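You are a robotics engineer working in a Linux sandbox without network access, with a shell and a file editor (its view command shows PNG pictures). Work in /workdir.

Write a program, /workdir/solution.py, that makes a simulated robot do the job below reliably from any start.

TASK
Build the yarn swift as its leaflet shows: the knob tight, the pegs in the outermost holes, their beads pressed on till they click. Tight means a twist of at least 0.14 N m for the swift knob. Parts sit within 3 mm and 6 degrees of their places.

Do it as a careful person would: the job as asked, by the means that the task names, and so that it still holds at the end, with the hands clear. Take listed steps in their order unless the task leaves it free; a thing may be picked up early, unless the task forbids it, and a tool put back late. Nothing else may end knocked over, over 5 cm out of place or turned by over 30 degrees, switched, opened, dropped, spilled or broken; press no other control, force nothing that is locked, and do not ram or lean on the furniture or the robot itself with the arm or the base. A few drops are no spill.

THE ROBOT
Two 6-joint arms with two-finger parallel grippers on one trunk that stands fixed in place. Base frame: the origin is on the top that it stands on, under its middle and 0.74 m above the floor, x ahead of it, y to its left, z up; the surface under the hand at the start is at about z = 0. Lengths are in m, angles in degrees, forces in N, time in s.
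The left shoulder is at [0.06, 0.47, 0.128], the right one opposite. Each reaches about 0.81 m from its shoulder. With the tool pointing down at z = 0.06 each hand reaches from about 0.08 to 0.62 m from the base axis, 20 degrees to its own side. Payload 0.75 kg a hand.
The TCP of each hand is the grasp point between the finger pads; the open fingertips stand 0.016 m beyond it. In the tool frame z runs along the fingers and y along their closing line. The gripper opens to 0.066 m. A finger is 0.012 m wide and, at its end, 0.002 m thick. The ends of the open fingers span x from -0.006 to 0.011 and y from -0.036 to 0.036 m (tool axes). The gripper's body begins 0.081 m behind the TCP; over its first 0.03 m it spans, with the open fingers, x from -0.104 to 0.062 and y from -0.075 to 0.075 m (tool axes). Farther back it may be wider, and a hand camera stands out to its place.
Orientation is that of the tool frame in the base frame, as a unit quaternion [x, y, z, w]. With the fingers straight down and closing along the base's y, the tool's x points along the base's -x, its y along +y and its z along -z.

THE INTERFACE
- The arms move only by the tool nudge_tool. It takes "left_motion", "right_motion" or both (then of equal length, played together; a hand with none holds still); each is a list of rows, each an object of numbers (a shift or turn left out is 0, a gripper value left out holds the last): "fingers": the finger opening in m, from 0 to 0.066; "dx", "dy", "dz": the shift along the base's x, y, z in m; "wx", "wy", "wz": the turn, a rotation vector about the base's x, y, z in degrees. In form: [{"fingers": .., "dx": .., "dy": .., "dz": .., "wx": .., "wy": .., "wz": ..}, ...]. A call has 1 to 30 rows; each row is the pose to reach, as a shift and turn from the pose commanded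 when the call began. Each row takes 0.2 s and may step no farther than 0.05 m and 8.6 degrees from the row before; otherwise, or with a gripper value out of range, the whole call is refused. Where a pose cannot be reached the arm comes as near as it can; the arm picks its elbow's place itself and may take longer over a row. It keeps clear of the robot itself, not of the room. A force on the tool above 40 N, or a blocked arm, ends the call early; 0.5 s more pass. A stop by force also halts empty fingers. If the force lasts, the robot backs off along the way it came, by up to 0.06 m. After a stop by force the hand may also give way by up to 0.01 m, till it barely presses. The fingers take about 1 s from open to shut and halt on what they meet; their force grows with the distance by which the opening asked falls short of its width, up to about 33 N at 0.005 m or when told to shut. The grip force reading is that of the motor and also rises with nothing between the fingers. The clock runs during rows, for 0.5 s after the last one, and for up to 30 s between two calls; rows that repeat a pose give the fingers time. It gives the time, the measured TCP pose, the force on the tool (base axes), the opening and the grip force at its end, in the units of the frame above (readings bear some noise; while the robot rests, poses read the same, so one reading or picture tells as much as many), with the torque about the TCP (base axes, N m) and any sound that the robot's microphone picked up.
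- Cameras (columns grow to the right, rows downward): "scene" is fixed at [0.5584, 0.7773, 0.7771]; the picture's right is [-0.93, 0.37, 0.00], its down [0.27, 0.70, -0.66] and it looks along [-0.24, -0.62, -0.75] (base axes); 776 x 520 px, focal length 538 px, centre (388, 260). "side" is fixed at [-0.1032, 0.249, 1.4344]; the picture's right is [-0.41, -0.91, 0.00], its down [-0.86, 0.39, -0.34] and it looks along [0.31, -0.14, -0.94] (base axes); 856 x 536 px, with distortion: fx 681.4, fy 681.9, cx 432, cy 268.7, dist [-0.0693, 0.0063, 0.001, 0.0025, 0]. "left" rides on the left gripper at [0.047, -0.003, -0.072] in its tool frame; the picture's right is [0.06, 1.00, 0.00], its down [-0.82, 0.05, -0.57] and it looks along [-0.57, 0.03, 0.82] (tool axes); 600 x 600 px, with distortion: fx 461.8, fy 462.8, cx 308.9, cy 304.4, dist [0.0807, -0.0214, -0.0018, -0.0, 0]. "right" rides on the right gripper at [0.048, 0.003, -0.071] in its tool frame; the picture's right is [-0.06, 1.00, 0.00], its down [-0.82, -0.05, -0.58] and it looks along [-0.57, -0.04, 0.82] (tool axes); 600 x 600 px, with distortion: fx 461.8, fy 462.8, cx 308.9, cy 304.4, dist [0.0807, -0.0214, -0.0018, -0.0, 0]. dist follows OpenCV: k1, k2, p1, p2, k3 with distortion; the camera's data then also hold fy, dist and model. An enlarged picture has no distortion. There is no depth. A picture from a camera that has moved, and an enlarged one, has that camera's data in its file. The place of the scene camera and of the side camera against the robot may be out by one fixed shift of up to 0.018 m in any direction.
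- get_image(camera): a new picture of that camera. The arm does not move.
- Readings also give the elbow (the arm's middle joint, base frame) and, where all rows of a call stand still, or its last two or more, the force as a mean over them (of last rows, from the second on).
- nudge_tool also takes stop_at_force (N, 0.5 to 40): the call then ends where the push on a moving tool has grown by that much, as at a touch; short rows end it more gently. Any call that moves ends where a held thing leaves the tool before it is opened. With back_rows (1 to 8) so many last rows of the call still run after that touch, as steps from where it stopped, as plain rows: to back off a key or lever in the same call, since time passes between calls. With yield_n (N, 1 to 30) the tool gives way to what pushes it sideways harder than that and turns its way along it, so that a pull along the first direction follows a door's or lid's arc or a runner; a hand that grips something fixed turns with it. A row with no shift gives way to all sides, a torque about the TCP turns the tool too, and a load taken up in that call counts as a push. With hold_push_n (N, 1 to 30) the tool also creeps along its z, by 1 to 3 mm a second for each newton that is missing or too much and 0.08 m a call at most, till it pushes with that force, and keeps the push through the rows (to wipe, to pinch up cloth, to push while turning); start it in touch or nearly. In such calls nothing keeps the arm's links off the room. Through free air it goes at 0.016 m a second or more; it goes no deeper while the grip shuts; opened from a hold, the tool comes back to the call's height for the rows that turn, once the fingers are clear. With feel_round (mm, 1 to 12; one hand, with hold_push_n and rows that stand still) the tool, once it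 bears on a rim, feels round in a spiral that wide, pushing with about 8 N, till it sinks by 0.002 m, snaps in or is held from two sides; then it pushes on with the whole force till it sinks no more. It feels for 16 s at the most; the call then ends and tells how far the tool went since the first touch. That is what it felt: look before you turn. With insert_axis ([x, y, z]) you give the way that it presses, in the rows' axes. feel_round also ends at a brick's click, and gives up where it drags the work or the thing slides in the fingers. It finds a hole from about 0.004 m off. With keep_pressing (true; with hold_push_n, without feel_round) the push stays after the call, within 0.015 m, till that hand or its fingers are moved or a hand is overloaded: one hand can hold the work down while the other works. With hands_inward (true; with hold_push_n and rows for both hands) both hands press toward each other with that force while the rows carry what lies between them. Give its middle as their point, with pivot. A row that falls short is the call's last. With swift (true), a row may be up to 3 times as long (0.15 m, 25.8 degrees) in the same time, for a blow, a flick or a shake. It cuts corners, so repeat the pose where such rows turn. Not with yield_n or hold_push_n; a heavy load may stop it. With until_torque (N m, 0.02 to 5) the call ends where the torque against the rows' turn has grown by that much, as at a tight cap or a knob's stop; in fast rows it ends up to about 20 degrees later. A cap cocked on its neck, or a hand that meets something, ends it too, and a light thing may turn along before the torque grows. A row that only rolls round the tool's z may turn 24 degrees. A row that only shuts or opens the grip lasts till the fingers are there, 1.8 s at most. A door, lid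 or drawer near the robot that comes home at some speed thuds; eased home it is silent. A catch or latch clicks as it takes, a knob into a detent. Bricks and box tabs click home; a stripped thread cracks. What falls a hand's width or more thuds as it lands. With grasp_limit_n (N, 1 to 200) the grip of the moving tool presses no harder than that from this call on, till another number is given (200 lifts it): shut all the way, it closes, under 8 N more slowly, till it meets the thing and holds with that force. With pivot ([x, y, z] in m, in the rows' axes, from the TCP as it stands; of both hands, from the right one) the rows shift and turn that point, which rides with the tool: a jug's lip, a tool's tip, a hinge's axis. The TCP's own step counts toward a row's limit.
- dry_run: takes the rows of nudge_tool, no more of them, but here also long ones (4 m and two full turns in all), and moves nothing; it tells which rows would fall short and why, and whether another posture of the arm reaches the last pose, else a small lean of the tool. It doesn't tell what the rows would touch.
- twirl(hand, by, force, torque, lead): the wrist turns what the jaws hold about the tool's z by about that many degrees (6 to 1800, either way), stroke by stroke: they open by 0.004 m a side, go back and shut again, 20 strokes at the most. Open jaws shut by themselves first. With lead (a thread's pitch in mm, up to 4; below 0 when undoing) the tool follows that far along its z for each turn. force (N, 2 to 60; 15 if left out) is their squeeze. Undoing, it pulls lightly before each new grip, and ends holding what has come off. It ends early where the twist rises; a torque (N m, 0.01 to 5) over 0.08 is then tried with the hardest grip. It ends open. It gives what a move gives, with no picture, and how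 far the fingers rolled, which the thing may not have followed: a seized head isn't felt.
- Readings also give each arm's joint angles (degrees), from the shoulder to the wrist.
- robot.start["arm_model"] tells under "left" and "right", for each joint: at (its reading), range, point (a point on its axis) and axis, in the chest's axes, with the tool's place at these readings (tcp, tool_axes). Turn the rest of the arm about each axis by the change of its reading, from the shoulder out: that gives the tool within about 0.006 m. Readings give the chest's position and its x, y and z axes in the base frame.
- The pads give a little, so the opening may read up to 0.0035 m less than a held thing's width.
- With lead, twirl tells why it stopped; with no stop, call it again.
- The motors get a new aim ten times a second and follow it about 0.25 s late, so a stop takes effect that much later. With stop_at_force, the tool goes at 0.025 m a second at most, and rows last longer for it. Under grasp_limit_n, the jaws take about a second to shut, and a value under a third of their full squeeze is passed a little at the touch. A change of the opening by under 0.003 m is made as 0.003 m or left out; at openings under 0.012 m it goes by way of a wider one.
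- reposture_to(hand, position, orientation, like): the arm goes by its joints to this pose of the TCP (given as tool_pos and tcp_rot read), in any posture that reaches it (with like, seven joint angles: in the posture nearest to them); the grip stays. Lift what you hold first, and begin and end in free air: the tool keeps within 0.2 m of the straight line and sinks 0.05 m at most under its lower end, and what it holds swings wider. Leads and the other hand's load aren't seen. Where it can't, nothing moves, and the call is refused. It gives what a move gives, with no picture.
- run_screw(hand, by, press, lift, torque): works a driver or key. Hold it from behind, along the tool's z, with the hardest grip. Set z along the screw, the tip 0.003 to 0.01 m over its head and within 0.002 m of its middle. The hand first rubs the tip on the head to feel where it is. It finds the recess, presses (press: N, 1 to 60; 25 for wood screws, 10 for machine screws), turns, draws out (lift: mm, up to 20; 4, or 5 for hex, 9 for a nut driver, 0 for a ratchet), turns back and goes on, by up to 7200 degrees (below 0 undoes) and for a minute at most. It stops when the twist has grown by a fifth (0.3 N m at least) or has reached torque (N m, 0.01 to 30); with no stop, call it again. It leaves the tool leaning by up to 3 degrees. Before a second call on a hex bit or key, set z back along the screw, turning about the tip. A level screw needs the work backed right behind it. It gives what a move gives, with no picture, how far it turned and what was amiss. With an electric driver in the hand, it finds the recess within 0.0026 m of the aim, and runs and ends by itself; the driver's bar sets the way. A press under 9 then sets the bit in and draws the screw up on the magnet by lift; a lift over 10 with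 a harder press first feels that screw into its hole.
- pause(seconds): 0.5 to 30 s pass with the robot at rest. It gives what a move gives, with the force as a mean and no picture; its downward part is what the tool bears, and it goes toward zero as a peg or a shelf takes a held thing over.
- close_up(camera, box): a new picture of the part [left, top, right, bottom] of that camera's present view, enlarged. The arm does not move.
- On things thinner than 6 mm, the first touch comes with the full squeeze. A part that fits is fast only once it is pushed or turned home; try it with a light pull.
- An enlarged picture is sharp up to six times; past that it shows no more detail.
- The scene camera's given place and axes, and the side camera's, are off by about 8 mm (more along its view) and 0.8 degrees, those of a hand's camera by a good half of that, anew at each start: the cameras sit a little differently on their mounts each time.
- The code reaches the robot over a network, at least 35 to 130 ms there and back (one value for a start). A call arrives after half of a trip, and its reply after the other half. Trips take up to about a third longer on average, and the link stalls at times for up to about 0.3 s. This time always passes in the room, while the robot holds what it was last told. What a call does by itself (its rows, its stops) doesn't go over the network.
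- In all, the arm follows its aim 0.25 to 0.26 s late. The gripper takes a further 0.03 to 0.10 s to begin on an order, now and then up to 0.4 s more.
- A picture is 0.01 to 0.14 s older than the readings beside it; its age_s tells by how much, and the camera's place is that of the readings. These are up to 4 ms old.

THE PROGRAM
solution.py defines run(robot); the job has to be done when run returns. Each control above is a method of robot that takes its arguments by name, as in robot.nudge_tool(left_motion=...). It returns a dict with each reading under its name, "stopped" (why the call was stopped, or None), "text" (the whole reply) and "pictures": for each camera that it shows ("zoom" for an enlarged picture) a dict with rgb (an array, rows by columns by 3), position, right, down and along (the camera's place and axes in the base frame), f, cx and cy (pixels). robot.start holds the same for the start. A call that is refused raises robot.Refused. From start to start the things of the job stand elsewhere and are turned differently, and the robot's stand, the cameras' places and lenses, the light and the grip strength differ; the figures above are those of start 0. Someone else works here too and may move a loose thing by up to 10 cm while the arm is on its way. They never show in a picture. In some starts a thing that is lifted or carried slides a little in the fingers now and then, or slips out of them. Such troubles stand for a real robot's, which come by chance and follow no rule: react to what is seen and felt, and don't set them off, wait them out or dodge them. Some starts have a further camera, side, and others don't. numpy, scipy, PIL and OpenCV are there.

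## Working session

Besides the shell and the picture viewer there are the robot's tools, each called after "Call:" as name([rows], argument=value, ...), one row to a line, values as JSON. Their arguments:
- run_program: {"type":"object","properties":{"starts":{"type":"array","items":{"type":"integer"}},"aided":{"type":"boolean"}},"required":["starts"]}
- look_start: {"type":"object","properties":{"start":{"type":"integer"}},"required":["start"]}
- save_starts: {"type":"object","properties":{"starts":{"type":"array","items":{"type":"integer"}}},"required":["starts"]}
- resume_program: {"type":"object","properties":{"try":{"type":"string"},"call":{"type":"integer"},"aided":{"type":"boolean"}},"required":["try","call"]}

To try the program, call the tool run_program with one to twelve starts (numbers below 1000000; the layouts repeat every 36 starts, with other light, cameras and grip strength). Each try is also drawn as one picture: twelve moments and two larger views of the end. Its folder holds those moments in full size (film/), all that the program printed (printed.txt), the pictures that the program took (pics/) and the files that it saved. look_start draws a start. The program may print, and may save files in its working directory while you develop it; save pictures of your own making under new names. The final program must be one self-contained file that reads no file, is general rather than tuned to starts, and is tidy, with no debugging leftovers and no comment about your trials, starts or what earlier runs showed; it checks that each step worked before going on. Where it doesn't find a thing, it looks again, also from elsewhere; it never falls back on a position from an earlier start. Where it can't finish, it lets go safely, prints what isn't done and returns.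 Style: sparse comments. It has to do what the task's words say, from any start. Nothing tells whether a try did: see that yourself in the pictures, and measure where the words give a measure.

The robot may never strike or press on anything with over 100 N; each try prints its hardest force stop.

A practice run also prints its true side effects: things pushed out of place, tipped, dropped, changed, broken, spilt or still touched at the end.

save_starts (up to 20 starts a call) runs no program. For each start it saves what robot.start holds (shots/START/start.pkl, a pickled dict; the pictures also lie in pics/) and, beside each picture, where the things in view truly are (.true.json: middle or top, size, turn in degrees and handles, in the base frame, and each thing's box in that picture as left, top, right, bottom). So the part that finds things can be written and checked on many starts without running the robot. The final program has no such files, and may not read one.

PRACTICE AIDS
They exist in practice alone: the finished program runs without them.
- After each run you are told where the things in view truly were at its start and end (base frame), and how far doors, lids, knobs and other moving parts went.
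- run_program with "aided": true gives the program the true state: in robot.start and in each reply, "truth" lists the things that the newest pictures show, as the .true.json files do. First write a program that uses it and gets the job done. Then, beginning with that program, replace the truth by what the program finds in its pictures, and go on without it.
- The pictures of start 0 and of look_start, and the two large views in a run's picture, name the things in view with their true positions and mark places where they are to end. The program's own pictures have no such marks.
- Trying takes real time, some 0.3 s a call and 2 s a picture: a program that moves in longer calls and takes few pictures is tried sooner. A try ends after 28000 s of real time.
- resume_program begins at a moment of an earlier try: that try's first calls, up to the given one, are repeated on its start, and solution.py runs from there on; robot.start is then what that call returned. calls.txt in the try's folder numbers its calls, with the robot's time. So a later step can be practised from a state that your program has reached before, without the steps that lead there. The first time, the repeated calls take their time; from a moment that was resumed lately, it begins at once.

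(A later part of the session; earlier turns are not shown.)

```bash
cd /workdir && wc -l src/* && cat src/f_job.py
```

```text
   435 src/a_arm.py
   222 src/b_shapes.py
   278 src/c_view.py
   241 src/d_find.py
   182 src/e_plan.py
  1058 src/f_job.py
  2416 total

SPINDLE_TOP, SPINDLE_STEP, TENON, PIN = .1177, .106, .011, .008
SWEEP, GRIP_ON_ARM, PLAY = .165, .06, 2.7
MEETING = np.array([.27, 0, .3])
# How far above their seats some parts are let go.
LET_GO = {'column': .013, 'orange arm': .0105}


def on_top(peg):
    return Part('bead', peg.world((peg.shape.height - PIN) * UP), peg.R)


class Job(Scene):
    # Bearing from the shoulder, distance, height and pitch of the hand for the views over the table.
    OVERVIEWS = (10, .16, .3, 0), (68, .16, .3, 0), (86, .28, .3, -8), (55, .27, .32, -15), (22, .3, .3, -8)
    FOOT_VIEWS = (-60, -10, .3), (0, -35, .36), (60, -20, .26), (110, 10, .3), (0, 5, .26)

    def __init__(self, robot):
        self.link = Link(robot)
        super().__init__([Arm(self.link, 'right'), Arm(self.link, 'left')])
        self.foot, self.pegs, self.beads, self.clicked = None, {}, {}, set()

    def find(self, kind, parts=None):
        return [part for part in (self.loose if parts is None else parts) if part.kind == kind]

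    def cross(self):
        return [part for part in self.swift if part.is_bar or part.kind in ('peg', 'bead')]

    def look(self, arm, screened=True):
        other = self.other(arm)
        p, R = other.pose()
        screens = [np.array(np.meshgrid(*zip(*box))).reshape(3, -1).T @ R.T + p for box in zip(*hand_boxes(other.gap()))]
        arm.carry()
        return View(arm, self.link.call('get_image', camera=arm.name)['pictures'][arm.name], screens if screened else ())

    def look_at(self, arm, X, *wishes):
        self.travel(arm, self.viewpoint(arm, X, *wishes), OPEN)
        return self.look(arm)

    def overviews(self, arm, turned=0):
        views = []
        for angle, distance, height, pitch in self.OVERVIEWS:
            angle = (angle + turned) * arm.side
            p = arm.shoulder * FLAT + distance * heading(angle) + height * UP
            self.travel(arm, arm.solve(p, tool_axes(angle, pitch)), OPEN)
            views.append(self.look(arm))
        return views

    def survey(self):
        """Calibrates both arms on the foot, then maps the table and finds the parts."""
        views, sightings, waiting = [], [], []
        for turned, arm in product((0, -20, 15), self.arms):
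            if turned and not waiting:
                break
            views += self.overviews(arm, turned)
            sightings += [(view, spot_foot(view)) for view in views[-len(self.OVERVIEWS):]]
            waiting += [] if turned else [arm]
            while waiting and any(foot for _, foot in sightings):
                arm = waiting.pop()
                for wishes in self.FOOT_VIEWS:
                    middle = np.median([foot.p for _, foot in sightings if foot], axis=0) * FLAT
                    views.append(self.look_at(arm, middle, *wishes))
                    sightings.append((views[-1], spot_foot(views[-1])))
        if waiting:
            raise Failed('the foot was not found')
        self.foot = calibrate_roughly(self.arms, [(view, foot) for view, foot in sightings if foot])
        calibrate(self.arms, views, [self.foot], (5, 3, 2))
        self.table = Table(views)
        self.swift, self.loose = [self.foot], detect(views, KIT, self.table, [self.foot])
        calibrate(self.arms, views, self.swift + self.loose, (4, 3, 2, 2))
        self.fixed = np.vstack([self.POLE, self.table.balls(self.swift + self.loose)])
        for arm in self.arms:
            arm.table_colour = np.median([view.table for view in views if view.arm is arm], axis=0)
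        for kind, count in KIT.items():
            for _ in range(count - len(self.find(kind))):
                missing = Part(kind, np.mean([part.p for part in self.find(kind) or self.swift], axis=0))
                self.search(missing)
                self.loose.append(missing)
        for peg in self.find('peg'):
            self.confirm(self.look_at(self.lookouts(peg.p)[0], peg.middle(), 0, -10), peg)

    def confirm(self, view, part):
        """Whether the view shows the part about where it was; updates its place."""
        others, guesses = [other for other in self.loose + self.swift if other is not part], [copy(part)]
        if part.kind == 'peg' and not part.fallen():
            guesses = [part.moved(shift) for shift in grid(.0105, .0035)]
            scores = [fit([view], [guess], [.002, .002, 0, 0, 0, 0], others, reaches=(9, 6, 4, 3, 2)) - .2 for guess in guesses]
        else:
            relocate([view], guesses, .009, others)
            if part.kind == 'peg':
                guesses.append(end_for_end(guesses[0]))
            scores = [merit([view], guess, others) - .03 * k for k, guess in enumerate(guesses)]
        best = guesses[np.argmax(scores)]
        trace('confirm', best, score=max(scores), both=np.array(scores[:2]) / 1000)
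        if max(scores) >= .3:
            part.p, part.R = best.p, best.R
        return max(scores) >= .3

    def lookouts(self, X):
        arms = [arm for arm in self.arms if arm is not self.helper and arm.load is None]
        return sorted(arms, key=lambda arm: abs(norm((arm.shoulder - X) * FLAT) - .3))

    def vantages(self, spot):
        """Ever more views: of a spot from three sides, of the whole table, and of each part of it."""
        arms = self.lookouts(spot)
        for aside, pitch in (0, 0), (70, -20), (-70, -20):
            yield [self.look_at(arms[0], spot, aside, pitch, .38)]
        for arm in arms:
            yield self.overviews(arm)
        for x in .3, .1, .5:
            spots = np.array([(x, y, 0) for y in (-.3, -.1, .1, .3)])
            yield [self.look_at(self.lookouts(X)[0], X, aside, -10, .38) for X in spots for aside in (-75, 75)]

    def search(self, part):
        """Finds a part that is not where it was, standing or fallen."""
        known, views = [other for other in self.loose + self.swift * (part is not self.foot) if other is not part], []
        for more in self.vantages(part.middle() * FLAT + .03 * UP):
            views = (views + more)[-8:]
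            if part.lost and len(views) < 3:
                continue
            places = detect(views, {part.kind: 1}, self.table, known, True)
            if part.lost:
                places += places_aloft(views, part.kind, self.table, known, places)
            found = max(places, key=lambda place: place.score, default=None)
            trace('found', found, scores=np.array([place.score for place in places]) / 10)
            if found and found.score > (.2 if part is self.foot else .4):
                if found.kind == 'peg' and found.fallen():
                    found = max(found, end_for_end(found), key=lambda guess: merit(views, guess, known))
                part.unsure |= part.kind in ('bead', 'knob') and (part.lost or part.fallen() or found.fallen())
                part.p, part.R, part.shape, part.hold, part.lost = found.p, found.R, found.shape, found.hold, False
                return
        raise Failed(f'the {part.kind} was not found')

    def examine(self, part):
        """Looks all round a bead or the knob for its bore, to learn which way up it lies."""
        arm, spot = self.lookouts(part.p)[0], part.middle()
        views = [self.look_at(arm, spot, aside, -20, .18) for aside in (-110, 0, 110)]
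        bore = find_bore(views, part, [other for other in self.loose + self.swift if other is not part])
        part.unsure = bore is None
        part.face(UP if part.unsure else -bore)

    def show(self, arm):
        """Shows the held bead to the other hand's camera, to learn how it has rolled."""
        bead, other = arm.load, self.other(arm)
        R, S = tool_axes(90 * arm.side, -70), tool_axes(90 * other.side, -70)
        self.travel(arm, arm.solve(MEETING - R @ arm.middle(), R))
        self.travel(other, other.solve(MEETING - S @ (other.mount[0] + .2 * SIGHT), S), OPEN)
        self.check_load(self.look(arm))
        view = self.look(other, False)
        bore = find_bore([view], likeliest([view], [bead], grid(.024, .002, view.R.T[:2]), 1)[0], [])
        bead.unsure = bore is None
        if bore is not None:
            arm.take(bead.face(-bore))
        trace('load', bead, arm=arm, unsure=bead.unsure, lean=180 - tilt_of(arm.load_axes))
        self.park(other)
        self.park(arm)

    def hand_over(self, giver):
        """Passes a bar that lay the wrong way up to the other hand, which takes it from its top side."""
        bar, taker, hold = giver.load, self.other(giver), HOLDS[giver.load.kind]
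        ways = [tool_axes(90 * taker.side, -90) @ rot_z(roll) @ tool_axes(0) @ giver.load_axes.T for roll in (90, -90)]
        R = max(ways, key=lambda R: giver.slack(giver.solve(MEETING - R @ giver.offset, R)) - 50 * R[2, 2])
        self.travel(giver, giver.solve(MEETING - R @ giver.offset, R))
        self.check_load(self.look(giver))
        pads, seen = np.array([.002, 0, hold.bite]), copy(bar)
        S = min(tool_axes(0), tool_axes(180), key=lambda S: abs(taker.solve(MEETING, bar.R @ S)[5]))

        def pose(back):
            return seen.world((hold.height + back) * UP) - seen.R @ S @ pads, seen.R @ S

        self.travel(taker, taker.solve(*pose(.1)), .056)
        for back in .07, .04:
            taker.move(*pose(back))
            view = self.look(taker, False)
            seen, = likeliest([view], [seen], grid(back / 4, .003, seen.R.T), 1)
            met = fit([view], [seen], [.004, .004, .004, 2, 2, 2], (), seen.middle(), reaches=(14, 9, 6, 4, 3, 2))
            trace('confirm', seen, met=met, d=seen.p - bar.p, turned=tilt_between(seen.R, bar.R))
        if met > .4:
            taker.move(*pose(0))
            taker.reach(pads, seen.world(hold.height * UP), seen.R @ S, .002)
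            trace('over', seen, arm=taker, miss=taker.point(pads) - seen.world(hold.height * UP))
        if met <= .4 or abs(taker.grip(0) - hold.width) > .005:
            taker.grip(.056)
            taker.back_off(.08)
            raise Failed(f'the {bar.kind} was not handed over')
        bar.p, bar.R, bar.hold, giver.load = seen.p, seen.R, hold, None
        taker.take(bar)
        giver.grip(.056)
        giver.back_off(.07)
        self.park(giver)
        self.check_load(self.look(taker))
        return taker

    def pick(self, part, make_plan):
        """Takes a part as planned; one that has fallen over or lies awkwardly is first set down anew."""
        for _ in range(7):
            plan = self.grab(part, make_plan)
            arm, upright = plan.arm, plan.arm.load_axes[2, 2] < -.5
            if plan.direct or part.kind == 'peg' and upright and arm in self.builders(part, self.foot.p):
                return arm
            arm.rise(.03)
            if part.is_bar and not upright:
                return self.hand_over(arm)
            self.put_down(arm)
        raise Failed(f'the {part.kind} does not stand up')

    def plan_grab(self, part, make_plan):
        """The plan asked for, else any grip; where there is none, with less room and with the cross turned."""
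        for cramped in range(4):
            part.cramped = cramped
            if cramped == 2:
                self.uncover(part)
            plan = not part.fallen() and make_plan() or not self.on_spindle(part) and self.plan_turn(part, self.lookouts(part.p))
            if plan and (plan.cost < 25 or cramped == 3):
                return plan
        raise Failed(f'the {part.kind} is out of reach')

    def grab(self, part, make_plan):
        """Grips a part, and plans anew whenever it turns out to lie elsewhere; returns the plan."""
        for tries in range(5):
            if part.unsure:
                self.examine(part)
            plan = self.plan_grab(part, make_plan)
            arm, planned = plan.arm, copy(part)
            self.travel(arm, arm.solve(plan.p + hover(plan.R) * UP, plan.R), opening_for(part))
            if not self.confirm(self.look(arm), part):
                part.lost = tries > 1 and part is not self.foot
                self.search(part)
            elif norm(part.p - planned.p) < .005:
                break
        else:
            raise Failed(f'the {part.kind} keeps moving')
        R = part.R @ planned.R.T @ plan.R
        pads = plan.offset + plan.R.T @ planned.R[:, 2] * part.hold.height
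        X = part.world(UP * part.hold.height)
        arm.move(X + .004 * UP - R @ pads, R)
        arm.settle(pads, X, .001)
        trace('over', part, arm=arm, miss=arm.point(pads) - X, plan=plan)
        if norm(arm.point(pads) - X) > .006:
            raise Failed(f'the hand does not get down to the {part.kind}')
        if not -.006 < arm.grip(0) - part.hold.width < .002:
            raise Failed(f'the {part.kind} was not gripped')
        arm.take(part)
        part.cramped = 0
        if part is not self.foot:
            self.check_load(self.look(arm), True)
        return plan

    def measure_load(self, view, fresh=False):
        """Measures how the load lies in the fingers now; tells whether it was seen."""
        arm, part = view.arm, view.arm.load
        if not arm.holds():
            raise Failed(f'the {part.kind} has slipped out')
        was, met = arm.middle(), fit_load(view, part)
        trace('load', part, arm=arm, met=met, moved=(part.middle() - arm.point(was)) @ arm.pose()[1])
        if met < .7 * part.shape.plain:
            arm.carry()
            return False
        arm.take(part)
        # A bead that has slid may have rolled too.
        part.unsure |= part.kind == 'bead' and not fresh and (abs(arm.middle() - was) > [.003, .003, .0013]).any()
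        return True

    def check_load(self, view, fresh=False):
        if not self.measure_load(view, fresh):
            raise Failed(f'the {view.arm.load.kind} is not seen in the fingers')

    def release(self, arm, rise):
        part = arm.load
        arm.grip(min(part.hold.width + .014, OPEN))
        arm.load = None
        arm.rise(rise)

    def upright(self, arm, axis=UP):
        """Tool axes, near the present ones, that set the load along an axis."""
        R = arm.pose()[1]
        return align(R @ arm.load_axes[:, 2], axis) @ R

    def put_down(self, arm, *spots):
        """Sets the load on the table, as upright as the hand can turn it."""
        part, leaning = arm.load, tilt_of(tool_axes(0) @ arm.load_axes)
        tilts = {'bead': [0, *range(30, 181, 15)], 'peg': [90, 0]}.get(part.kind, [0, 90, 180])
        choices = ((self.resting(arm, spot, tilt), spot, tilt) for tilt in tilts if abs(tilt - leaning) < 56
                   for spot in chain(spots, self.spots_for(part, self.foot.p, [arm])))
        placing, spot, tilt = next((choice for choice in choices if choice[0].cost < 8), (NOWHERE, None, None))
        if placing is NOWHERE:
            raise Failed(f'no room to put the {part.kind} down')
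        self.travel(arm, arm.solve(placing.p + .03 * UP, placing.R))
        self.measure_load(self.look(arm))
< truncated lines 298-753 >
...oss(), angle)

    def uncover(self, part):
        """Turns the cross, as far as it turns freely, until a part beneath it lies midway between two arms."""
        if len(self.cross()) < 2 or norm(part.p - self.foot.p) > SWEEP + .1 or part.p[2] > .05:
            return
        arm, yaw, tall = self.lookouts(self.foot.p)[0], self.cross_yaw(), self.tall()
        least = min(self.room(tall, yaw), .008)
        angles = [a for end in (90, -90) for a in takewhile(lambda a: self.room(tall, yaw + a) >= least, range(0, end, end // 18))]
        angle = max(angles, key=lambda a: self.room(part.balls(), yaw + a) - abs(a) / 1e4)
        if angle:
            end = round((bearing(arm.shoulder - self.foot.p) - yaw - angle / 2) / 90)
            self.swing(arm, end, yaw + 90 * end + angle)
            arm.rise(.04)
            self.track(self.look(arm), 0, 12)

    def steady(self, helper, ends):
        """Turns one of these ends of the cross to the other hand and holds it there; returns that end."""
        def remaining(end):
            return ((wanted - self.cross_yaw() - 90 * end) * helper.side + 35) % 360 - 35

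        wanted = bearing(self.other(helper).shoulder - helper.shoulder)
        self.track(self.look_at(helper, self.hub(), 0, -10, .26), .009, 45)
        while True:
            end = min(ends, key=remaining)
            later = max(int((remaining(end) - 10) // 90), 0)
            self.swing(helper, end + 2 + later * helper.side, wanted + 180)
            if not later:
                break
            helper.rise(.04)
        self.helper = helper
        if abs(helper.grip(0) - Bar.width) > .004:
            raise Failed('the cross was not gripped')
        # Lifting this arm takes up the play, so that the far end does not give way.
        tipped = self.find('teal arm', self.swift)[0].R[:, 2] @ heading(wanted)
        height = helper.pose()[0][2] + (GRIP_ON_ARM + .028) * (np.radians(PLAY) - tipped)
        for lift in np.arange(.003, .0091, .0015):
            if helper.pose()[0][2] < height - .0005:
                helper.press(-lift, 2)
        helper.relax()
        trace('lifted', arm=helper, short=height * UP - helper.pose()[0] * UP, tipped=np.degrees(tipped))
        self.track(self.look(helper), 0, 6)
        return end

    def let_go_of_cross(self):
        helper = self.helper
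        try:
            self.park(self.other(helper))
        finally:
            self.helper = None
            helper.relax()
            helper.grip(.044)
            helper.rise(.045)

    def hole(self, end):
        bar = self.find('orange arm' if end % 2 else 'teal arm', self.swift)[0]
        outward = np.sign(bar.R[:, 0] @ heading(self.cross_yaw() + 90 * end))
        return Part('peg', bar.world(np.array([outward * Bar.HOLES[-1], 0, .0048])), bar.R)

    def tip(self, end):
        return on_top(self.pegs[end])

    def spot_tip(self, end, view):
        """The place of a bead on that peg, which leans as the view shows."""
        def met(guess):
            whole = fit([view], [guess], [.0004, .0004, .0006, .7, .7, 0], others, reaches=(6, 4, 2.5, 2))
            X, _, offsets, weights = view.measure(guess, others, 2)
            pin = ((abs(offsets) < 1) * weights)[guess.local(X)[:, 2] > peg.shape.height - PIN - .0005]
            return whole + pin.sum() / max(len(pin), 15) - tilt_of(peg.R.T @ guess.R) / 100

        peg = self.pegs[end]
        others = [part for part in self.loose + self.swift if part is not peg]
        return on_top(max((copy(peg).shift(peg.world(TENON * UP), np.r_[0, 0, 0, angles]) for angles in grid(3, 1.5)), key=met))

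    def bring_over(self, arm, place, depth):
        rim = [part for part in self.swift if part.is_bar or norm((part.p - place.p) * FLAT) < .02]
        placing = self.placing(arm, place.world(depth * UP), arm.offset, self.upright(arm, place.R[:, 2]), opening_for(place),
                               self.obstacles(arm, rim), rises=(0, .028, -depth))
        if placing is NOWHERE:
            raise Failed(f'no room to mount the {place.kind}')
        self.travel(arm, arm.solve(placing.p + stand_off(place, placing.R), placing.R))

    def approach(self, arm, X, offset, height, parts, gap):
        """Brings a point of the empty hand that high over X, on these parts; returns the tool axes."""
        placing = self.placing(arm, X, offset, tool_axes(0), gap, self.obstacles(arm, parts))
        if placing is NOWHERE:
            raise Failed(f'no room over the {parts[0].kind}')
        self.travel(arm, arm.solve(placing.p + height * UP, placing.R), gap)
        return placing.R

    def take_next(self, kind):
        """Takes a part of a kind: one that blocks the cross, else the nearest that is easy to take."""
        def plan(part):
            return self.plan_mount(part, self.foot.p, self.obstacles(without=[part]))

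        def blocks(part):
            return any(z + r > .07 and norm([x, y, 0] - self.foot.p) - r < SWEEP + .008 for x, y, z, r in part.balls())

        parts = sorted(self.find(kind), key=lambda part: (not blocks(part), part.tries, norm(part.p - self.foot.p)))
        part = next((part for part in parts if blocks(part) or (way := plan(part)) and way.cost < 15), parts[0])
        part.tries += 1
        arm = self.pick(part, lambda: plan(part))
        arm.rise(.025, .008)
        return arm

    def fetch(self, kind):
        """Has a hand wait out of the way with a peg or a bead, held so that it can be mounted."""
        for _ in range(4):
            arm = next((arm for arm in self.arms if arm.load), None) or self.take_next(kind)
            self.park(arm)
            self.check_load(self.look(arm))
            if arm.load.unsure:
                self.show(arm)
            fit_to_mount = arm.load_axes[2, 2] < -.7 and arm.slid() < .012 and not arm.load.unsure
            if arm in self.builders(arm.load, self.foot.p) and (kind == 'peg' or fit_to_mount):
                return arm, arm.load
            self.put_down(arm)
        raise Failed(f'no {kind} can be held the right way up')

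    def set_pegs(self):
        while len(self.pegs) < 4:
            arm, peg = self.fetch('peg')
            end = self.steady(self.other(arm), set(range(4)) - set(self.pegs))
            self.bring_over(arm, self.hole(end), TENON)
            self.leave(arm, self.insert(arm, partial(self.hole, end), TENON, 0, 3), .06)
            self.pegs[end] = peg
            self.let_go_of_cross()

    def set_beads(self):
        while len(self.clicked) < 4:
            waiting = set(self.beads) - self.clicked
            if waiting:
                arm = self.builders(self.beads[min(waiting)], self.foot.p)[0]
                end = self.steady(self.other(arm), waiting)
            else:
                arm, bead = self.fetch('bead')
                end = self.steady(self.other(arm), set(self.pegs) - set(self.beads))
                self.bring_over(arm, self.tip(end), PIN)
                self.link.sounds = ''
                self.leave(arm, self.perch(arm, end), .03)
                self.beads[end] = bead
            self.click(arm, end)
            self.let_go_of_cross()

    def click(self, arm, end):
        """Presses a bead home with the fingertips, while the other hand weighs on the cross."""
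        bead, tips = self.beads[end], np.array([.002, 0, .016 + Bead.height])
        R = align(arm.pose()[1][:, 2], -UP) @ arm.pose()[1]
        if norm(arm.pose()[0] - bead.p) > .08:
            R = self.approach(arm, bead.p, tips, .012, [bead], .04)
            self.track(self.look(arm), .006, 6)
        arm.move(bead.p + .006 * UP - R @ tips, R, fingers=.008)
        arm.settle(tips, bead.p + .005 * UP, .001, .002)
        self.helper.press(.004)
        for depth in np.arange(.009, .034, .004):
            miss = arm.point(tips) - bead.p
            if 'snap' in self.link.sounds or miss[2] < -.016 or norm(miss[:2]) > .008 or arm.read('wrist_force')[2] > 31:
                break
            arm.press(depth)
            trace('press', bead, arm=arm, miss=arm.point(tips) - bead.p, heard=self.link.sounds.strip(), Fh=self.helper.read('wrist_force'))
        arm.move(bead.p + .012 * UP - R @ tips, R, .007)
        self.helper.relax()
        arm.grip(.04)
        view = self.look(arm)
        self.track(view, .006, 6)
        bead.p = self.tip(end).p
        if not self.shows(view, bead):
            self.unmount(bead)
            raise Failed('the bead has come off')
        if 'snap' not in self.link.sounds:
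            raise Failed('the bead did not click')
        self.clicked.add(end)

    def lean(self, view, end):
        """How far that peg, with its bead, leans in its hole; None if the view does not show it there."""
        def leaning(angles):
            return [copy(place).shift(mouth, np.r_[0, 0, 0, angles]) for place in places]

        self.track(view, .006, 6)
        parts = [group[end] for group in (self.pegs, self.beads) if end in group]
        hole, others = self.hole(end), [part for part in self.loose + self.swift if part not in parts]
        mouth, places = hole.world(TENON * UP), [hole, on_top(hole)][:len(parts)]
        guesses = max(map(leaning, grid(24, 3)), key=lambda guesses: sum(view.match(g, np.zeros((1, 3)), others) for g in guesses))
        met = fit([view], guesses, [.001, .001, .001, 2, 2, 0], others, mouth, reaches=(10, 7, 4, 2.5, 2))
        trace('peg', guesses[0], met=met, lean=tilt_of(hole.R.T @ guesses[0].R), off=guesses[0].world(TENON * UP) - mouth)
        if met < .4:
            return None
        for part, guess in zip(parts, guesses):
            part.p, part.R = guess.p, guess.R
        return tilt_of(hole.R.T @ guesses[0].R)

    def straighten(self, end):
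        """Takes a leaning peg by its top and rocks it upright."""
        for arm in self.arms:
            if arm.load:
                self.put_down(arm)
        peg, pads, top = self.pegs[end], np.array([.002, 0, .007]), UP * (.093 if end in self.beads else .072)
        arm = self.builders(peg, self.foot.p)[0]
        self.steady(self.other(arm), {end})
        R = self.approach(arm, peg.world(top), pads, .045, [peg, self.beads.get(end)], .05)
        if self.lean(self.look(arm), end) is not None:
            arm.move(peg.world(top) - R @ pads, R)
            arm.grip(0)
            arm.reach(pads, self.hole(end).world(top), R, .001)
            arm.press(.005)
            arm.relax()
            arm.grip(.05)
            arm.rise(.045)
        self.let_go_of_cross()

    def inspect(self):
        """Checks that every peg stands upright in its hole, with its bead."""
        for end, peg in self.pegs.items():
            for aside in 0, 50, -50, 0:
                lean = self.lean(self.look_at(self.lookouts(peg.p)[0], peg.p, aside, -10, .3), end)
                if lean is not None and lean < 4.5:
                    break
                if lean is not None:
                    self.straighten(end)
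            else:
                raise Failed('a peg does not stand upright')

    def lift_hands(self):
        for arm in sorted(self.arms, key=lambda arm: arm is self.helper):
            p = arm.pose()[0]
            arm.carry()
            arm.relax()
            if arm is self.helper:
                self.let_go_of_cross()
                continue
            if arm.holds() and arm.load in self.find('knob') and self.on_spindle(arm.load) and not arm.tug():
                self.mount(arm.load, Part('knob', self.foot.p + arm.load.p * UP))
            if arm.load in self.swift or not arm.holds():
                if arm.load in self.loose:
                    arm.load.lost = True
                arm.load = None
                arm.grip(min(arm.gap() + .014, OPEN))
            over_spindle = norm((p - self.foot.p) * FLAT) < .04
            arm.rise(max(.17 * over_spindle - p[2], .04 * (p[2] < .22)))

    def recover(self, failures):
        """Brings the hands clear, finds the swift and what was lost, and sets down what has to be taken anew."""
        self.lift_hands()
        self.find_swift()
        for arm in self.arms:
            keep = arm.load and (arm.load.kind == 'peg' and failures < 3 or arm.load.kind == 'bead' and arm.load.unsure)
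            if arm.load and not (self.measure_load(self.look(arm)) and keep):
                self.put_down(arm)
        for part in [part for part in self.loose if part.lost]:
            self.search(part)
            if part.p[2] > .015:
                self.adopt(part)

    def find_swift(self):
        arm = min(self.arms, key=lambda arm: (arm.load is not None, norm(arm.shoulder - self.foot.p)))
        if self.other(arm).load:
            self.park(self.other(arm))
        if self.track(self.look_at(arm, self.hub(), 0, -10, .3), .02, 90) < .5:
            was = self.foot.p
            self.search(self.foot)
            for part in self.swift[1:]:
                part.p = part.p + self.foot.p - was
            self.track(self.look_at(arm, self.hub(), 0, -10, .3), .009, 90)

    def attempt(self, step):
        """Does a step; gives up after several failures with no part mounted in between."""
        failures, best = 0, 0
        while True:
            try:
                if failures and self.swift:
                    self.recover(failures)
                if failures > 1 and step == self.set_beads:
                    self.inspect()
                return step()
            except (Failed, ValueError):
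                trace('FAILED ' + str(sys.exc_info()[1])[:150], tb=traceback.format_exc()[-60:] * (sys.exc_info()[0] is not Failed))
                failures = 1 if len(self.swift) > best else failures + 1
                best = max(best, len(self.swift))
                if failures > 6:
                    raise

    def stand_down(self):
        """Lets go of everything safely and parks the arms."""
        with suppress(Failed):
            if self.swift:
                self.lift_hands()
        for arm in self.arms:
            with suppress(Failed, ValueError):
                if arm.load:
                    self.put_down(arm)
            with suppress(Failed):
                self.park(arm)

    def steps(self):
        return [('find the parts', self.survey), *[(f'mount the {kind}', partial(self.stack, kind)) for kind in SEATS],
                ('tighten the knob', self.screw), ('set the pegs', self.set_pegs), ('press on the beads', self.set_beads),
                ('check the pegs', self.inspect)]

    def work(self, steps):
        for k, (_, step) in enumerate(steps):
            try:
                self.attempt(step)
            except (Failed, ValueError) as failure:
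                print(f'Stopped, as {failure}. Not done: {", ".join(name for name, _ in steps[k:])}.')
                self.stand_down()
                return
        for arm in self.arms:
            with suppress(Failed):
                self.park(arm)


def run(robot):
    job = Job(robot)
    job.work(job.steps())
```

```bash
cd /workdir && grep -n "knob" runs/054_start96/trace.txt | head -80; ls runs/054_start96
```

```text
6:53 86s away knob [221.3,-60.3,0.0] spot=[280.0,-180.0,0.0]
7:55 90s confirm knob [221.1,-61.1,0.0] err[1.1,-0.1,0.0] tilt0/0.0 score=0.31 both=[0.3]
8:58 94s over knob [221.1,-61.1,0.0] r g55.1 F[-0.6,2.1,-0.3] cost0.3 pitch0 miss=[-0.0,0.4,-0.1]
9:60 95s load knob [218.7,-61.6,1.4] err[0.7,-2.6,1.4] tilt0/0.0 r g32.3 F[-0.4,0.1,0.1] off[0.3,-1.0,19.2] met=0.48 moved=[1.6,1.8,-1.4]
10:63 98s load knob [279.6,-179.4,27.9] err[0.6,-2.4,1.9] tilt0/0.3 r g32.3 F[-1.6,0.3,1.7] off[1.9,0.9,17.8] met=0.48 moved=[-0.3,-0.3,0.4]
11:65 101s put knob [280.1,-179.8,1.2] r g32.3 F[-2.1,-3.2,6.9] tilt=0 cost=0.20 miss=[0.2,0.3,1.2] pitch=0.27
12:68 104s confirm knob [280.2,-179.1,0.0] err[1.2,-2.1,0.0] tilt0/0.0 score=0.48 both=[0.5]
96:213 306s confirm knob [281.8,-178.4,0.0] err[2.8,-1.4,0.0] tilt0/0.0 score=0.47 both=[0.5]
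97:215 309s over knob [281.8,-178.4,0.0] r g54.5 F[-3.3,-4.8,2.7] cost0.8 pitch0 miss=[-0.1,-0.6,-0.5]
98:217 310s load knob [282.8,-178.4,1.5] err[2.8,-2.4,1.5] tilt0/0.0 r g31.4 F[-1.0,-0.1,2.6] off[-0.1,0.4,18.5] met=0.49 moved=[0.5,-0.9,-1.5]
99:220 317s load knob [216.7,35.3,142.0] err[3.6,2.3,1.0] tilt0/0.2 r g31.4 F[4.5,12.1,3.5] off[0.4,-0.5,17.1] met=0.54 moved=[1.4,-0.6,-0.3]
101:221 318s aim knob [216.7,35.3,142.0] r g31.4 F[6.3,17.5,2.0] miss=[0.0,-0.1,2.1] X=[214.7,34.7,117.7]
102:229 331s in knob [216.7,35.3,142.0] r g31.4 F[-1.8,-5.7,4.5] miss=[-0.3,-1.6,1.3]
103:233 340s pull knob [216.7,35.3,142.0] r g31.4 F[1.5,6.2,-2.7] rose=[209.6,30.9,0.5]
104:234 340s load knob [209.5,33.2,119.6] err[1.4,2.6,0.6] tilt2/2.1 r g31.4 F[1.5,6.2,-2.7] off[1.8,-1.1,16.7] met=0.46 moved=[1.0,0.8,-0.1]
108:238 344s seated knob [215.7,36.3,113.1] err[-86.3,180.3,111.1] tilt175/0.0 met=0.32 d=[0.4,-0.2,0.1]
110:241 356s knob knob [216.9,35.9,112.3] err[-87.1,180.9,112.3] tilt180/0.0 r g50.5 F[4.3,20.0,2.5] met=0.35
111:245 361s FAILED the knob was not gripped tb=
114:257 385s knob knob [213.8,33.7,112.4] err[-90.2,178.7,112.4] tilt180/0.0 l g49.8 F[0.4,-0.8,3.4] met=0.30
115:259 388s FAILED the knob was not gripped tb=
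118:269 406s knob knob [214.5,34.9,111.9] err[-89.5,179.9,111.9] tilt180/0.0 l g50.2 F[1.7,-0.3,2.7] met=0.27
119:271 409s FAILED the knob was not gripped tb=
122:281 429s knob knob [214.5,34.8,112.0] err[-89.5,179.8,112.0] tilt180/0.0 l g50.2 F[1.3,-0.9,3.0] met=0.28
123:283 432s FAILED the knob was not gripped tb=
126:293 451s knob knob [214.9,33.0,111.8] err[-89.1,178.0,111.8] tilt180/0.0 l g49.8 F[1.5,-0.6,4.6] met=0.27
127:298 456s FAILED the knob was not gripped tb=
130:308 476s knob knob [214.7,33.9,112.3] err[-89.3,178.9,112.3] tilt180/0.0 l g49.8 F[2.2,-0.1,3.0] met=0.24
131:310 478s FAILED the knob was not gripped tb=
134:320 497s knob knob [214.6,34.4,112.9] err[-89.4,179.4,112.9] tilt180/0.0 l g49.8 F[0.6,-1.2,3.4] met=0.27
135:322 500s FAILED the knob was not gripped tb=
calls.txt
end.pkl
film
film.png
log.pkl
pics
printed.txt
solution.py
trace.txt
```

```bash
cd /workdir && sed -n 296,530p src/f_job.py
```

```text
        trace('put', part, arm=arm, tilt=tilt, cost=placing.cost, miss=part.middle() - X, pitch=180 - tilt_of(R))
        part.lay(part.middle(), bearing(part.R[:, 2]), tilt)
        part.unsure |= part.kind == 'bead' and leaning > 25
        self.release(arm, hover(R))
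        if not self.confirm(self.look(arm), part):
            self.search(part)

    def choose_site(self):
        """Where the foot should stand: in reach of both hands, with room for the cross to turn."""
        start, sites = self.foot.p, self.foot.p + grid(.26, .01)
        small = [part for part in self.loose if not part.is_bar and part.kind != 'peg']
        first_peg = min(self.find('peg'), key=lambda peg: norm(peg.p - start))
        balls = self.obstacles(without=[first_peg, *small, *self.swift])
        balls = balls[norm(balls[:, :2] - start[:2]) < .5]
        low, high = balls[balls[:, 2] < .03], balls[abs(balls[:, 2] - .1) < .025 + balls[:, 3]]

        def way(X):
            return segment_distance(X * FLAT, start, sites[:, None])

        sliding = (way(low[:, :3]) - low[:, 3]).min(1) - .065
        turning = (cdist(sites[:, :2], high[:, :2]) - high[:, 3]).min(1) - SWEEP
        reach = {arm: norm((sites - arm.shoulder) * FLAT) for arm in self.arms}
        bars = np.mean([part.p for part in self.loose if part.is_bar], axis=0)
        helper = min(self.arms, key=lambda arm: norm(arm.shoulder - bars))
        cost = (2 * norm(sites - start) + .3 * (norm(sites - start) > 0)
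                + 1000 * np.maximum(min(sliding[len(sites) // 2], .012) - sliding, 0)
                + 300 * np.maximum(.014 - turning, 0) + 15 * np.maximum(.04 - turning, 0)
                + 200 * np.maximum(reach[helper] - .535, 0) + 200 * np.maximum(reach[self.other(helper)] - .61, 0)
                + 10 * np.maximum(np.maximum(*reach.values()) - .52, 0) + .5 * (np.maximum(*reach.values()) > .54)
                + .3 * (way(np.array([part.p for part in small])) < .095).sum(1)
                + .45 * (norm(sites - first_peg.p * FLAT) < SWEEP + .02))
        return sites[cost.argmin()]

    def builders(self, part, site):
        """The arms that may mount a part; pegs and beads need the other one to steady the cross."""
        near = [arm for arm in self.arms if norm((arm.shoulder - site) * FLAT) < .552]
        return near if part.kind == 'knob' else self.arms if part.kind in SEATS else [self.other(arm) for arm in near]

    def plan_mount(self, part, site, balls):
        if part.kind not in SEATS:
            # With the hand pitched far the other way, its camera would see a peg end on.
            pitches = (*range(0, -51, -10), 10) if part.kind == 'peg' else PITCHES
            return self.plan(part, balls, None, self.builders(part, site), pitches=pitches)
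        return self.plan(part, balls, site + SPINDLE_TOP * UP, self.builders(part, site),
                         (0, .022, SEATS[part.kind] - SPINDLE_TOP), [0] if part.kind == 'knob' else PITCHES)

    def handy(self, part, site, stand_in=None):
        """Whether a part is out of the foot's way and can be taken when its turn comes."""
        if norm(site - self.foot.p) > .005 and segment_distance(part.p, self.foot.p, site) < .075 + part.shape.radius:
            return False
        levels = {'column': [], 'ring': [], 'bead': np.arange(.09, .19, .016)}.get(part.kind, [.09])
        if len(levels) and norm(part.p - site) < SWEEP:
            return False
        if part.fallen():
            return False
        gone = [other for other in self.loose if list(KIT).index(other.kind) < list(KIT).index(part.kind)]
        balls = np.vstack([self.obstacles(without=[part, stand_in, *gone, *self.swift]), Part('foot', site).balls(),
                           *[ball_ring(site + z * UP, SWEEP - .005, .012) for z in levels]])
        plan = self.plan_mount(part, site, balls)
        return plan is not None and plan.cost < (4 if stand_in else 9)

    def free_spots(self, part, site):
        """Bare places on the table, off the foot's way, with the roomy ones near the part first."""
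        cells = self.table.cells[::4, ::4].reshape(-1, 3)
        cells = cells[self.table.at(self.table.room, cells) > .07]
        balls = self.obstacles(without=[part])
        balls = balls[balls[:, 2] < .1]
        room = (cdist(cells[:, :2], balls[:, :2]) - balls[:, 3]).min(1)
        reach = np.min([abs(norm((cells - arm.shoulder) * FLAT) - .35) for arm in self.builders(part, site)], axis=0)
        roomy = SWEEP if part.is_bar else .07 + .06 * part.fallen()
        cost = norm(cells - part.p) + 3 * np.maximum(reach - .12, 0) + 6 * np.maximum(roomy - room, 0)
        free = (room > .04) & (segment_distance(cells, self.foot.p, site) > .11)
        return cells[free][np.argsort(cost[free])]

    def spots_for(self, part, site, arms):
        """Handy spots to which one of these arms can bring a part, then those where the other hand can take over."""
        def within(arms, spot):
            return any(norm((spot - arm.shoulder) * FLAT) < (.55 if part.kind == 'knob' else .66) for arm in arms)

        def can_bring(spot):
            return arms[0].load is part or part.fallen() or self.plan(part, balls, spot, arms)

        balls, taker = self.obstacles(without=[part]), [self.other(arms[0])]
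        spots = [spot for spot in self.free_spots(part, site) if within(arms, spot)]
        outer = [spot for spot in spots if norm(spot - site) > SWEEP + .06 and within(self.builders(part, site), spot)]
        for spot in outer[:40]:
            if self.handy(Part(part.kind, spot, rot_z(bearing(part.R[:, 0]))), site, part) and can_bring(spot):
                yield spot
        for spot in [spot for spot in spots if len(arms) == 1 and within(taker, spot)][:40]:
            if can_bring(spot) and self.plan(Part(part.kind, spot), balls, None, taker):
                yield spot

    def clear_away(self, part, site):
        """Moves a part to a handy spot; tells whether there was a way to."""
        def plan(target, arms):
            return self.plan(part, self.obstacles(without=[part]), target, arms)

        reaching = [arm for arm in self.arms if part.fallen() or plan(None, [arm])]
        spot = next(self.spots_for(part, site, reaching), None) if reaching else None
        trace('away', part, spot=spot)
        if spot is not None:
            arm = self.pick(part, lambda: plan(spot, self.arms))
            arm.rise(.02)
            self.put_down(arm, spot)
        return spot is not None

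    def slide_foot(self, site):
        foot, was = self.foot, self.foot.p.copy()
        arm = self.pick(foot, lambda: self.plan(foot, self.obstacles(without=[foot]), site, rises=(0, .04, .09)))
        if norm(foot.p - was) < .01:
            arm.reach(arm.offset, site, arm.pose()[1], .004, FLAT)
            arm.relax()
            arm.carry()
            foot.p, foot.R = foot.p * FLAT, np.eye(3)
        self.release(arm, .095)
        if not self.confirm(self.look_at(arm, foot.p), foot):
            self.search(foot)

    def make_room(self):
        """Clears the place where the swift is to stand, and slides the foot there."""
        site = self.choose_site()
        movable = [part for part in self.loose if not part.is_bar and part.kind != 'peg']
        for _ in range(14):
            trace('site', self.foot, site=site)
            awkward = next((part for part in movable if not self.handy(part, site)), None)
            if awkward:
                if not self.clear_away(awkward, site):
                    movable.remove(awkward)
            elif norm(site - self.foot.p) > .005:
                self.slide_foot(site)
                site = self.choose_site()
                site = site if norm(site - self.foot.p) > .015 else self.foot.p
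            else:
                return

    def hub(self):
        return self.foot.p + (SEATS['teal arm'] + Bar.height / 2) * UP

    def cross_yaw(self):
        return bearing(self.find('teal arm', self.swift)[0].R[:, 0])

    def spin(self, parts, angle):
        for part in parts:
            part.shift(self.hub(), np.r_[0, 0, 0, 0, 0, angle])

    def track(self, view, shift=0, swing=0):
        """Updates where the swift stands and how its cross is turned and tipped; tells how well it fits."""
        cross, others = self.cross(), self.loose + self.swift
        post = [part for part in self.swift if part not in cross]
        if shift:
            relocate([view], post, shift, others)
        met = fit([view], post, [.0015, .0015, 0, 0, 0, 0], others)
        if cross:
            bars, was = [part for part in cross if part.is_bar], copy(cross[0])
            back = self.hub() - was.world(Bar.height / 2 * UP)
            for bar in bars:
                bar.p = bar.p + back
            angles, scores = np.arange(-swing, swing + .1, 1.5), []
            for angle in angles:
                self.spin(bars, angle)
                scores.append(sum(view.match(bar, np.zeros((1, 3)))[0] for bar in bars) - abs(angle) / 1000)
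                self.spin(bars, -angle)
            self.spin(bars, angles[np.argmax(scores)])
            met = fit([view], bars, [.0005, .0005, .0004, 1.5, 1.5, 2], others, self.hub(), reaches=(12, 8, 5, 3, 2))
            drift = (bars[0].world(Bar.height / 2 * UP) - self.hub()) * FLAT
            for part in post * int(met > .6 and norm(drift) > .003):
                part.p = part.p + drift
            excess = unit(np.cross(bars[0].R[:, 2], UP)) * max(tilt_of(bars[0].R) - PLAY - .5, 0)
            for bar in bars:
                bar.shift(self.hub(), np.r_[0, 0, 0, excess])
            for part in cross[len(bars):]:
                part.p, part.R = bars[0].world(was.local(part.p)), bars[0].R @ was.R.T @ part.R
        trace('track', self.foot, met=met, cross=cross, drift=drift if cross else 0)
        return met

    def sight(self, arm, needed=.5):
        """Measures the load and the swift in one picture."""
        view = self.look(arm)
        self.check_load(view)
        if self.track(view) < .7 and self.track(view, 0, 3) < needed and self.track(view, .012, 12) < needed:
            raise Failed('the swift is not where it was')
        return view

    def aim(self, arm, place, depth):
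        """Brings the load just over the mouth that lies depth above its place; returns that mouth and the tool axes."""
        X, R = place.world(depth * UP), self.upright(arm, place.R[:, 2])
        if place.kind == 'orange arm':
            R = rot_z(wrap(bearing(place.R[:, 0]) - bearing(R @ arm.load_axes[:, 0]), 180)) @ R
        arm.move(X + .006 * UP - R @ arm.offset, R, .007)
        arm.settle(arm.offset, X + .004 * UP, .0006, .002)
        trace('aim', arm.load, arm=arm, miss=arm.point(arm.offset) - X, X=X)
        return X, R

    def insert(self, arm, seat, depth, short, tries):
        """Feels the load into a mouth that lies depth above its seat, then slides it to that short of the seat."""
        load = arm.load
        for _ in range(4):
            self.sight(arm)
            if load.kind != 'peg' and (arm.slid() > .012 or tilt_of(load.R) > 14):
                break
            X, R = self.aim(arm, seat(), depth)
            entered = arm.rub(arm.offset, X, tries)
            trace('in' if entered else 'out', load, arm=arm, miss=arm.point(arm.offset) - X, x=R[:2, 0] / 100)
            if entered:
                self.lower(arm, seat().world(short * UP), R, tries)
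                self.sight(arm, .25)
                miss = seat().local(load.p) - short * UP
                trace('down', load, miss=miss)
                if max(norm(miss[:2]), miss[2]) < .0035:
                    return seat()
            arm.move(X + .026 * UP - R @ arm.offset, R, .007)
        raise Failed(f'the {load.kind} would not go on')

    def perch(self, arm, end):
        """Lets a bead down over its pin, without the rubbing that would roll it in the fingers."""
        bead = arm.load
        # The picture is least sure along the tool's x.
        for aside in 0, .001, -.001, 0, .0005, -.0005:
            tip = self.spot_tip(end, self.sight(arm))
            if bead.unsure:
                break
            X, R = self.aim(arm, tip.moved(aside * arm.pose()[1][:, 0]), PIN)
            entered = arm.peck(arm.offset, X)
            trace('in' if entered else 'out', bead, arm=arm, miss=arm.point(arm.offset) - X, x=R[:2, 0] / 100)
            if entered:
                self.lower(arm, tip.world(.002 * UP), R, 0)
                self.check_load(self.look(arm))
                trace('down', bead, miss=tip.local(bead.p))
                if tip.local(bead.p)[2] < .005 and not bead.unsure:
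                    return tip
            arm.move(X + stand_off(bead, R) - R @ arm.offset, R, .007)
        bead.unsure = True
        raise Failed('the bead would not go on')

    def lower(self, arm, X, R, tries):
```

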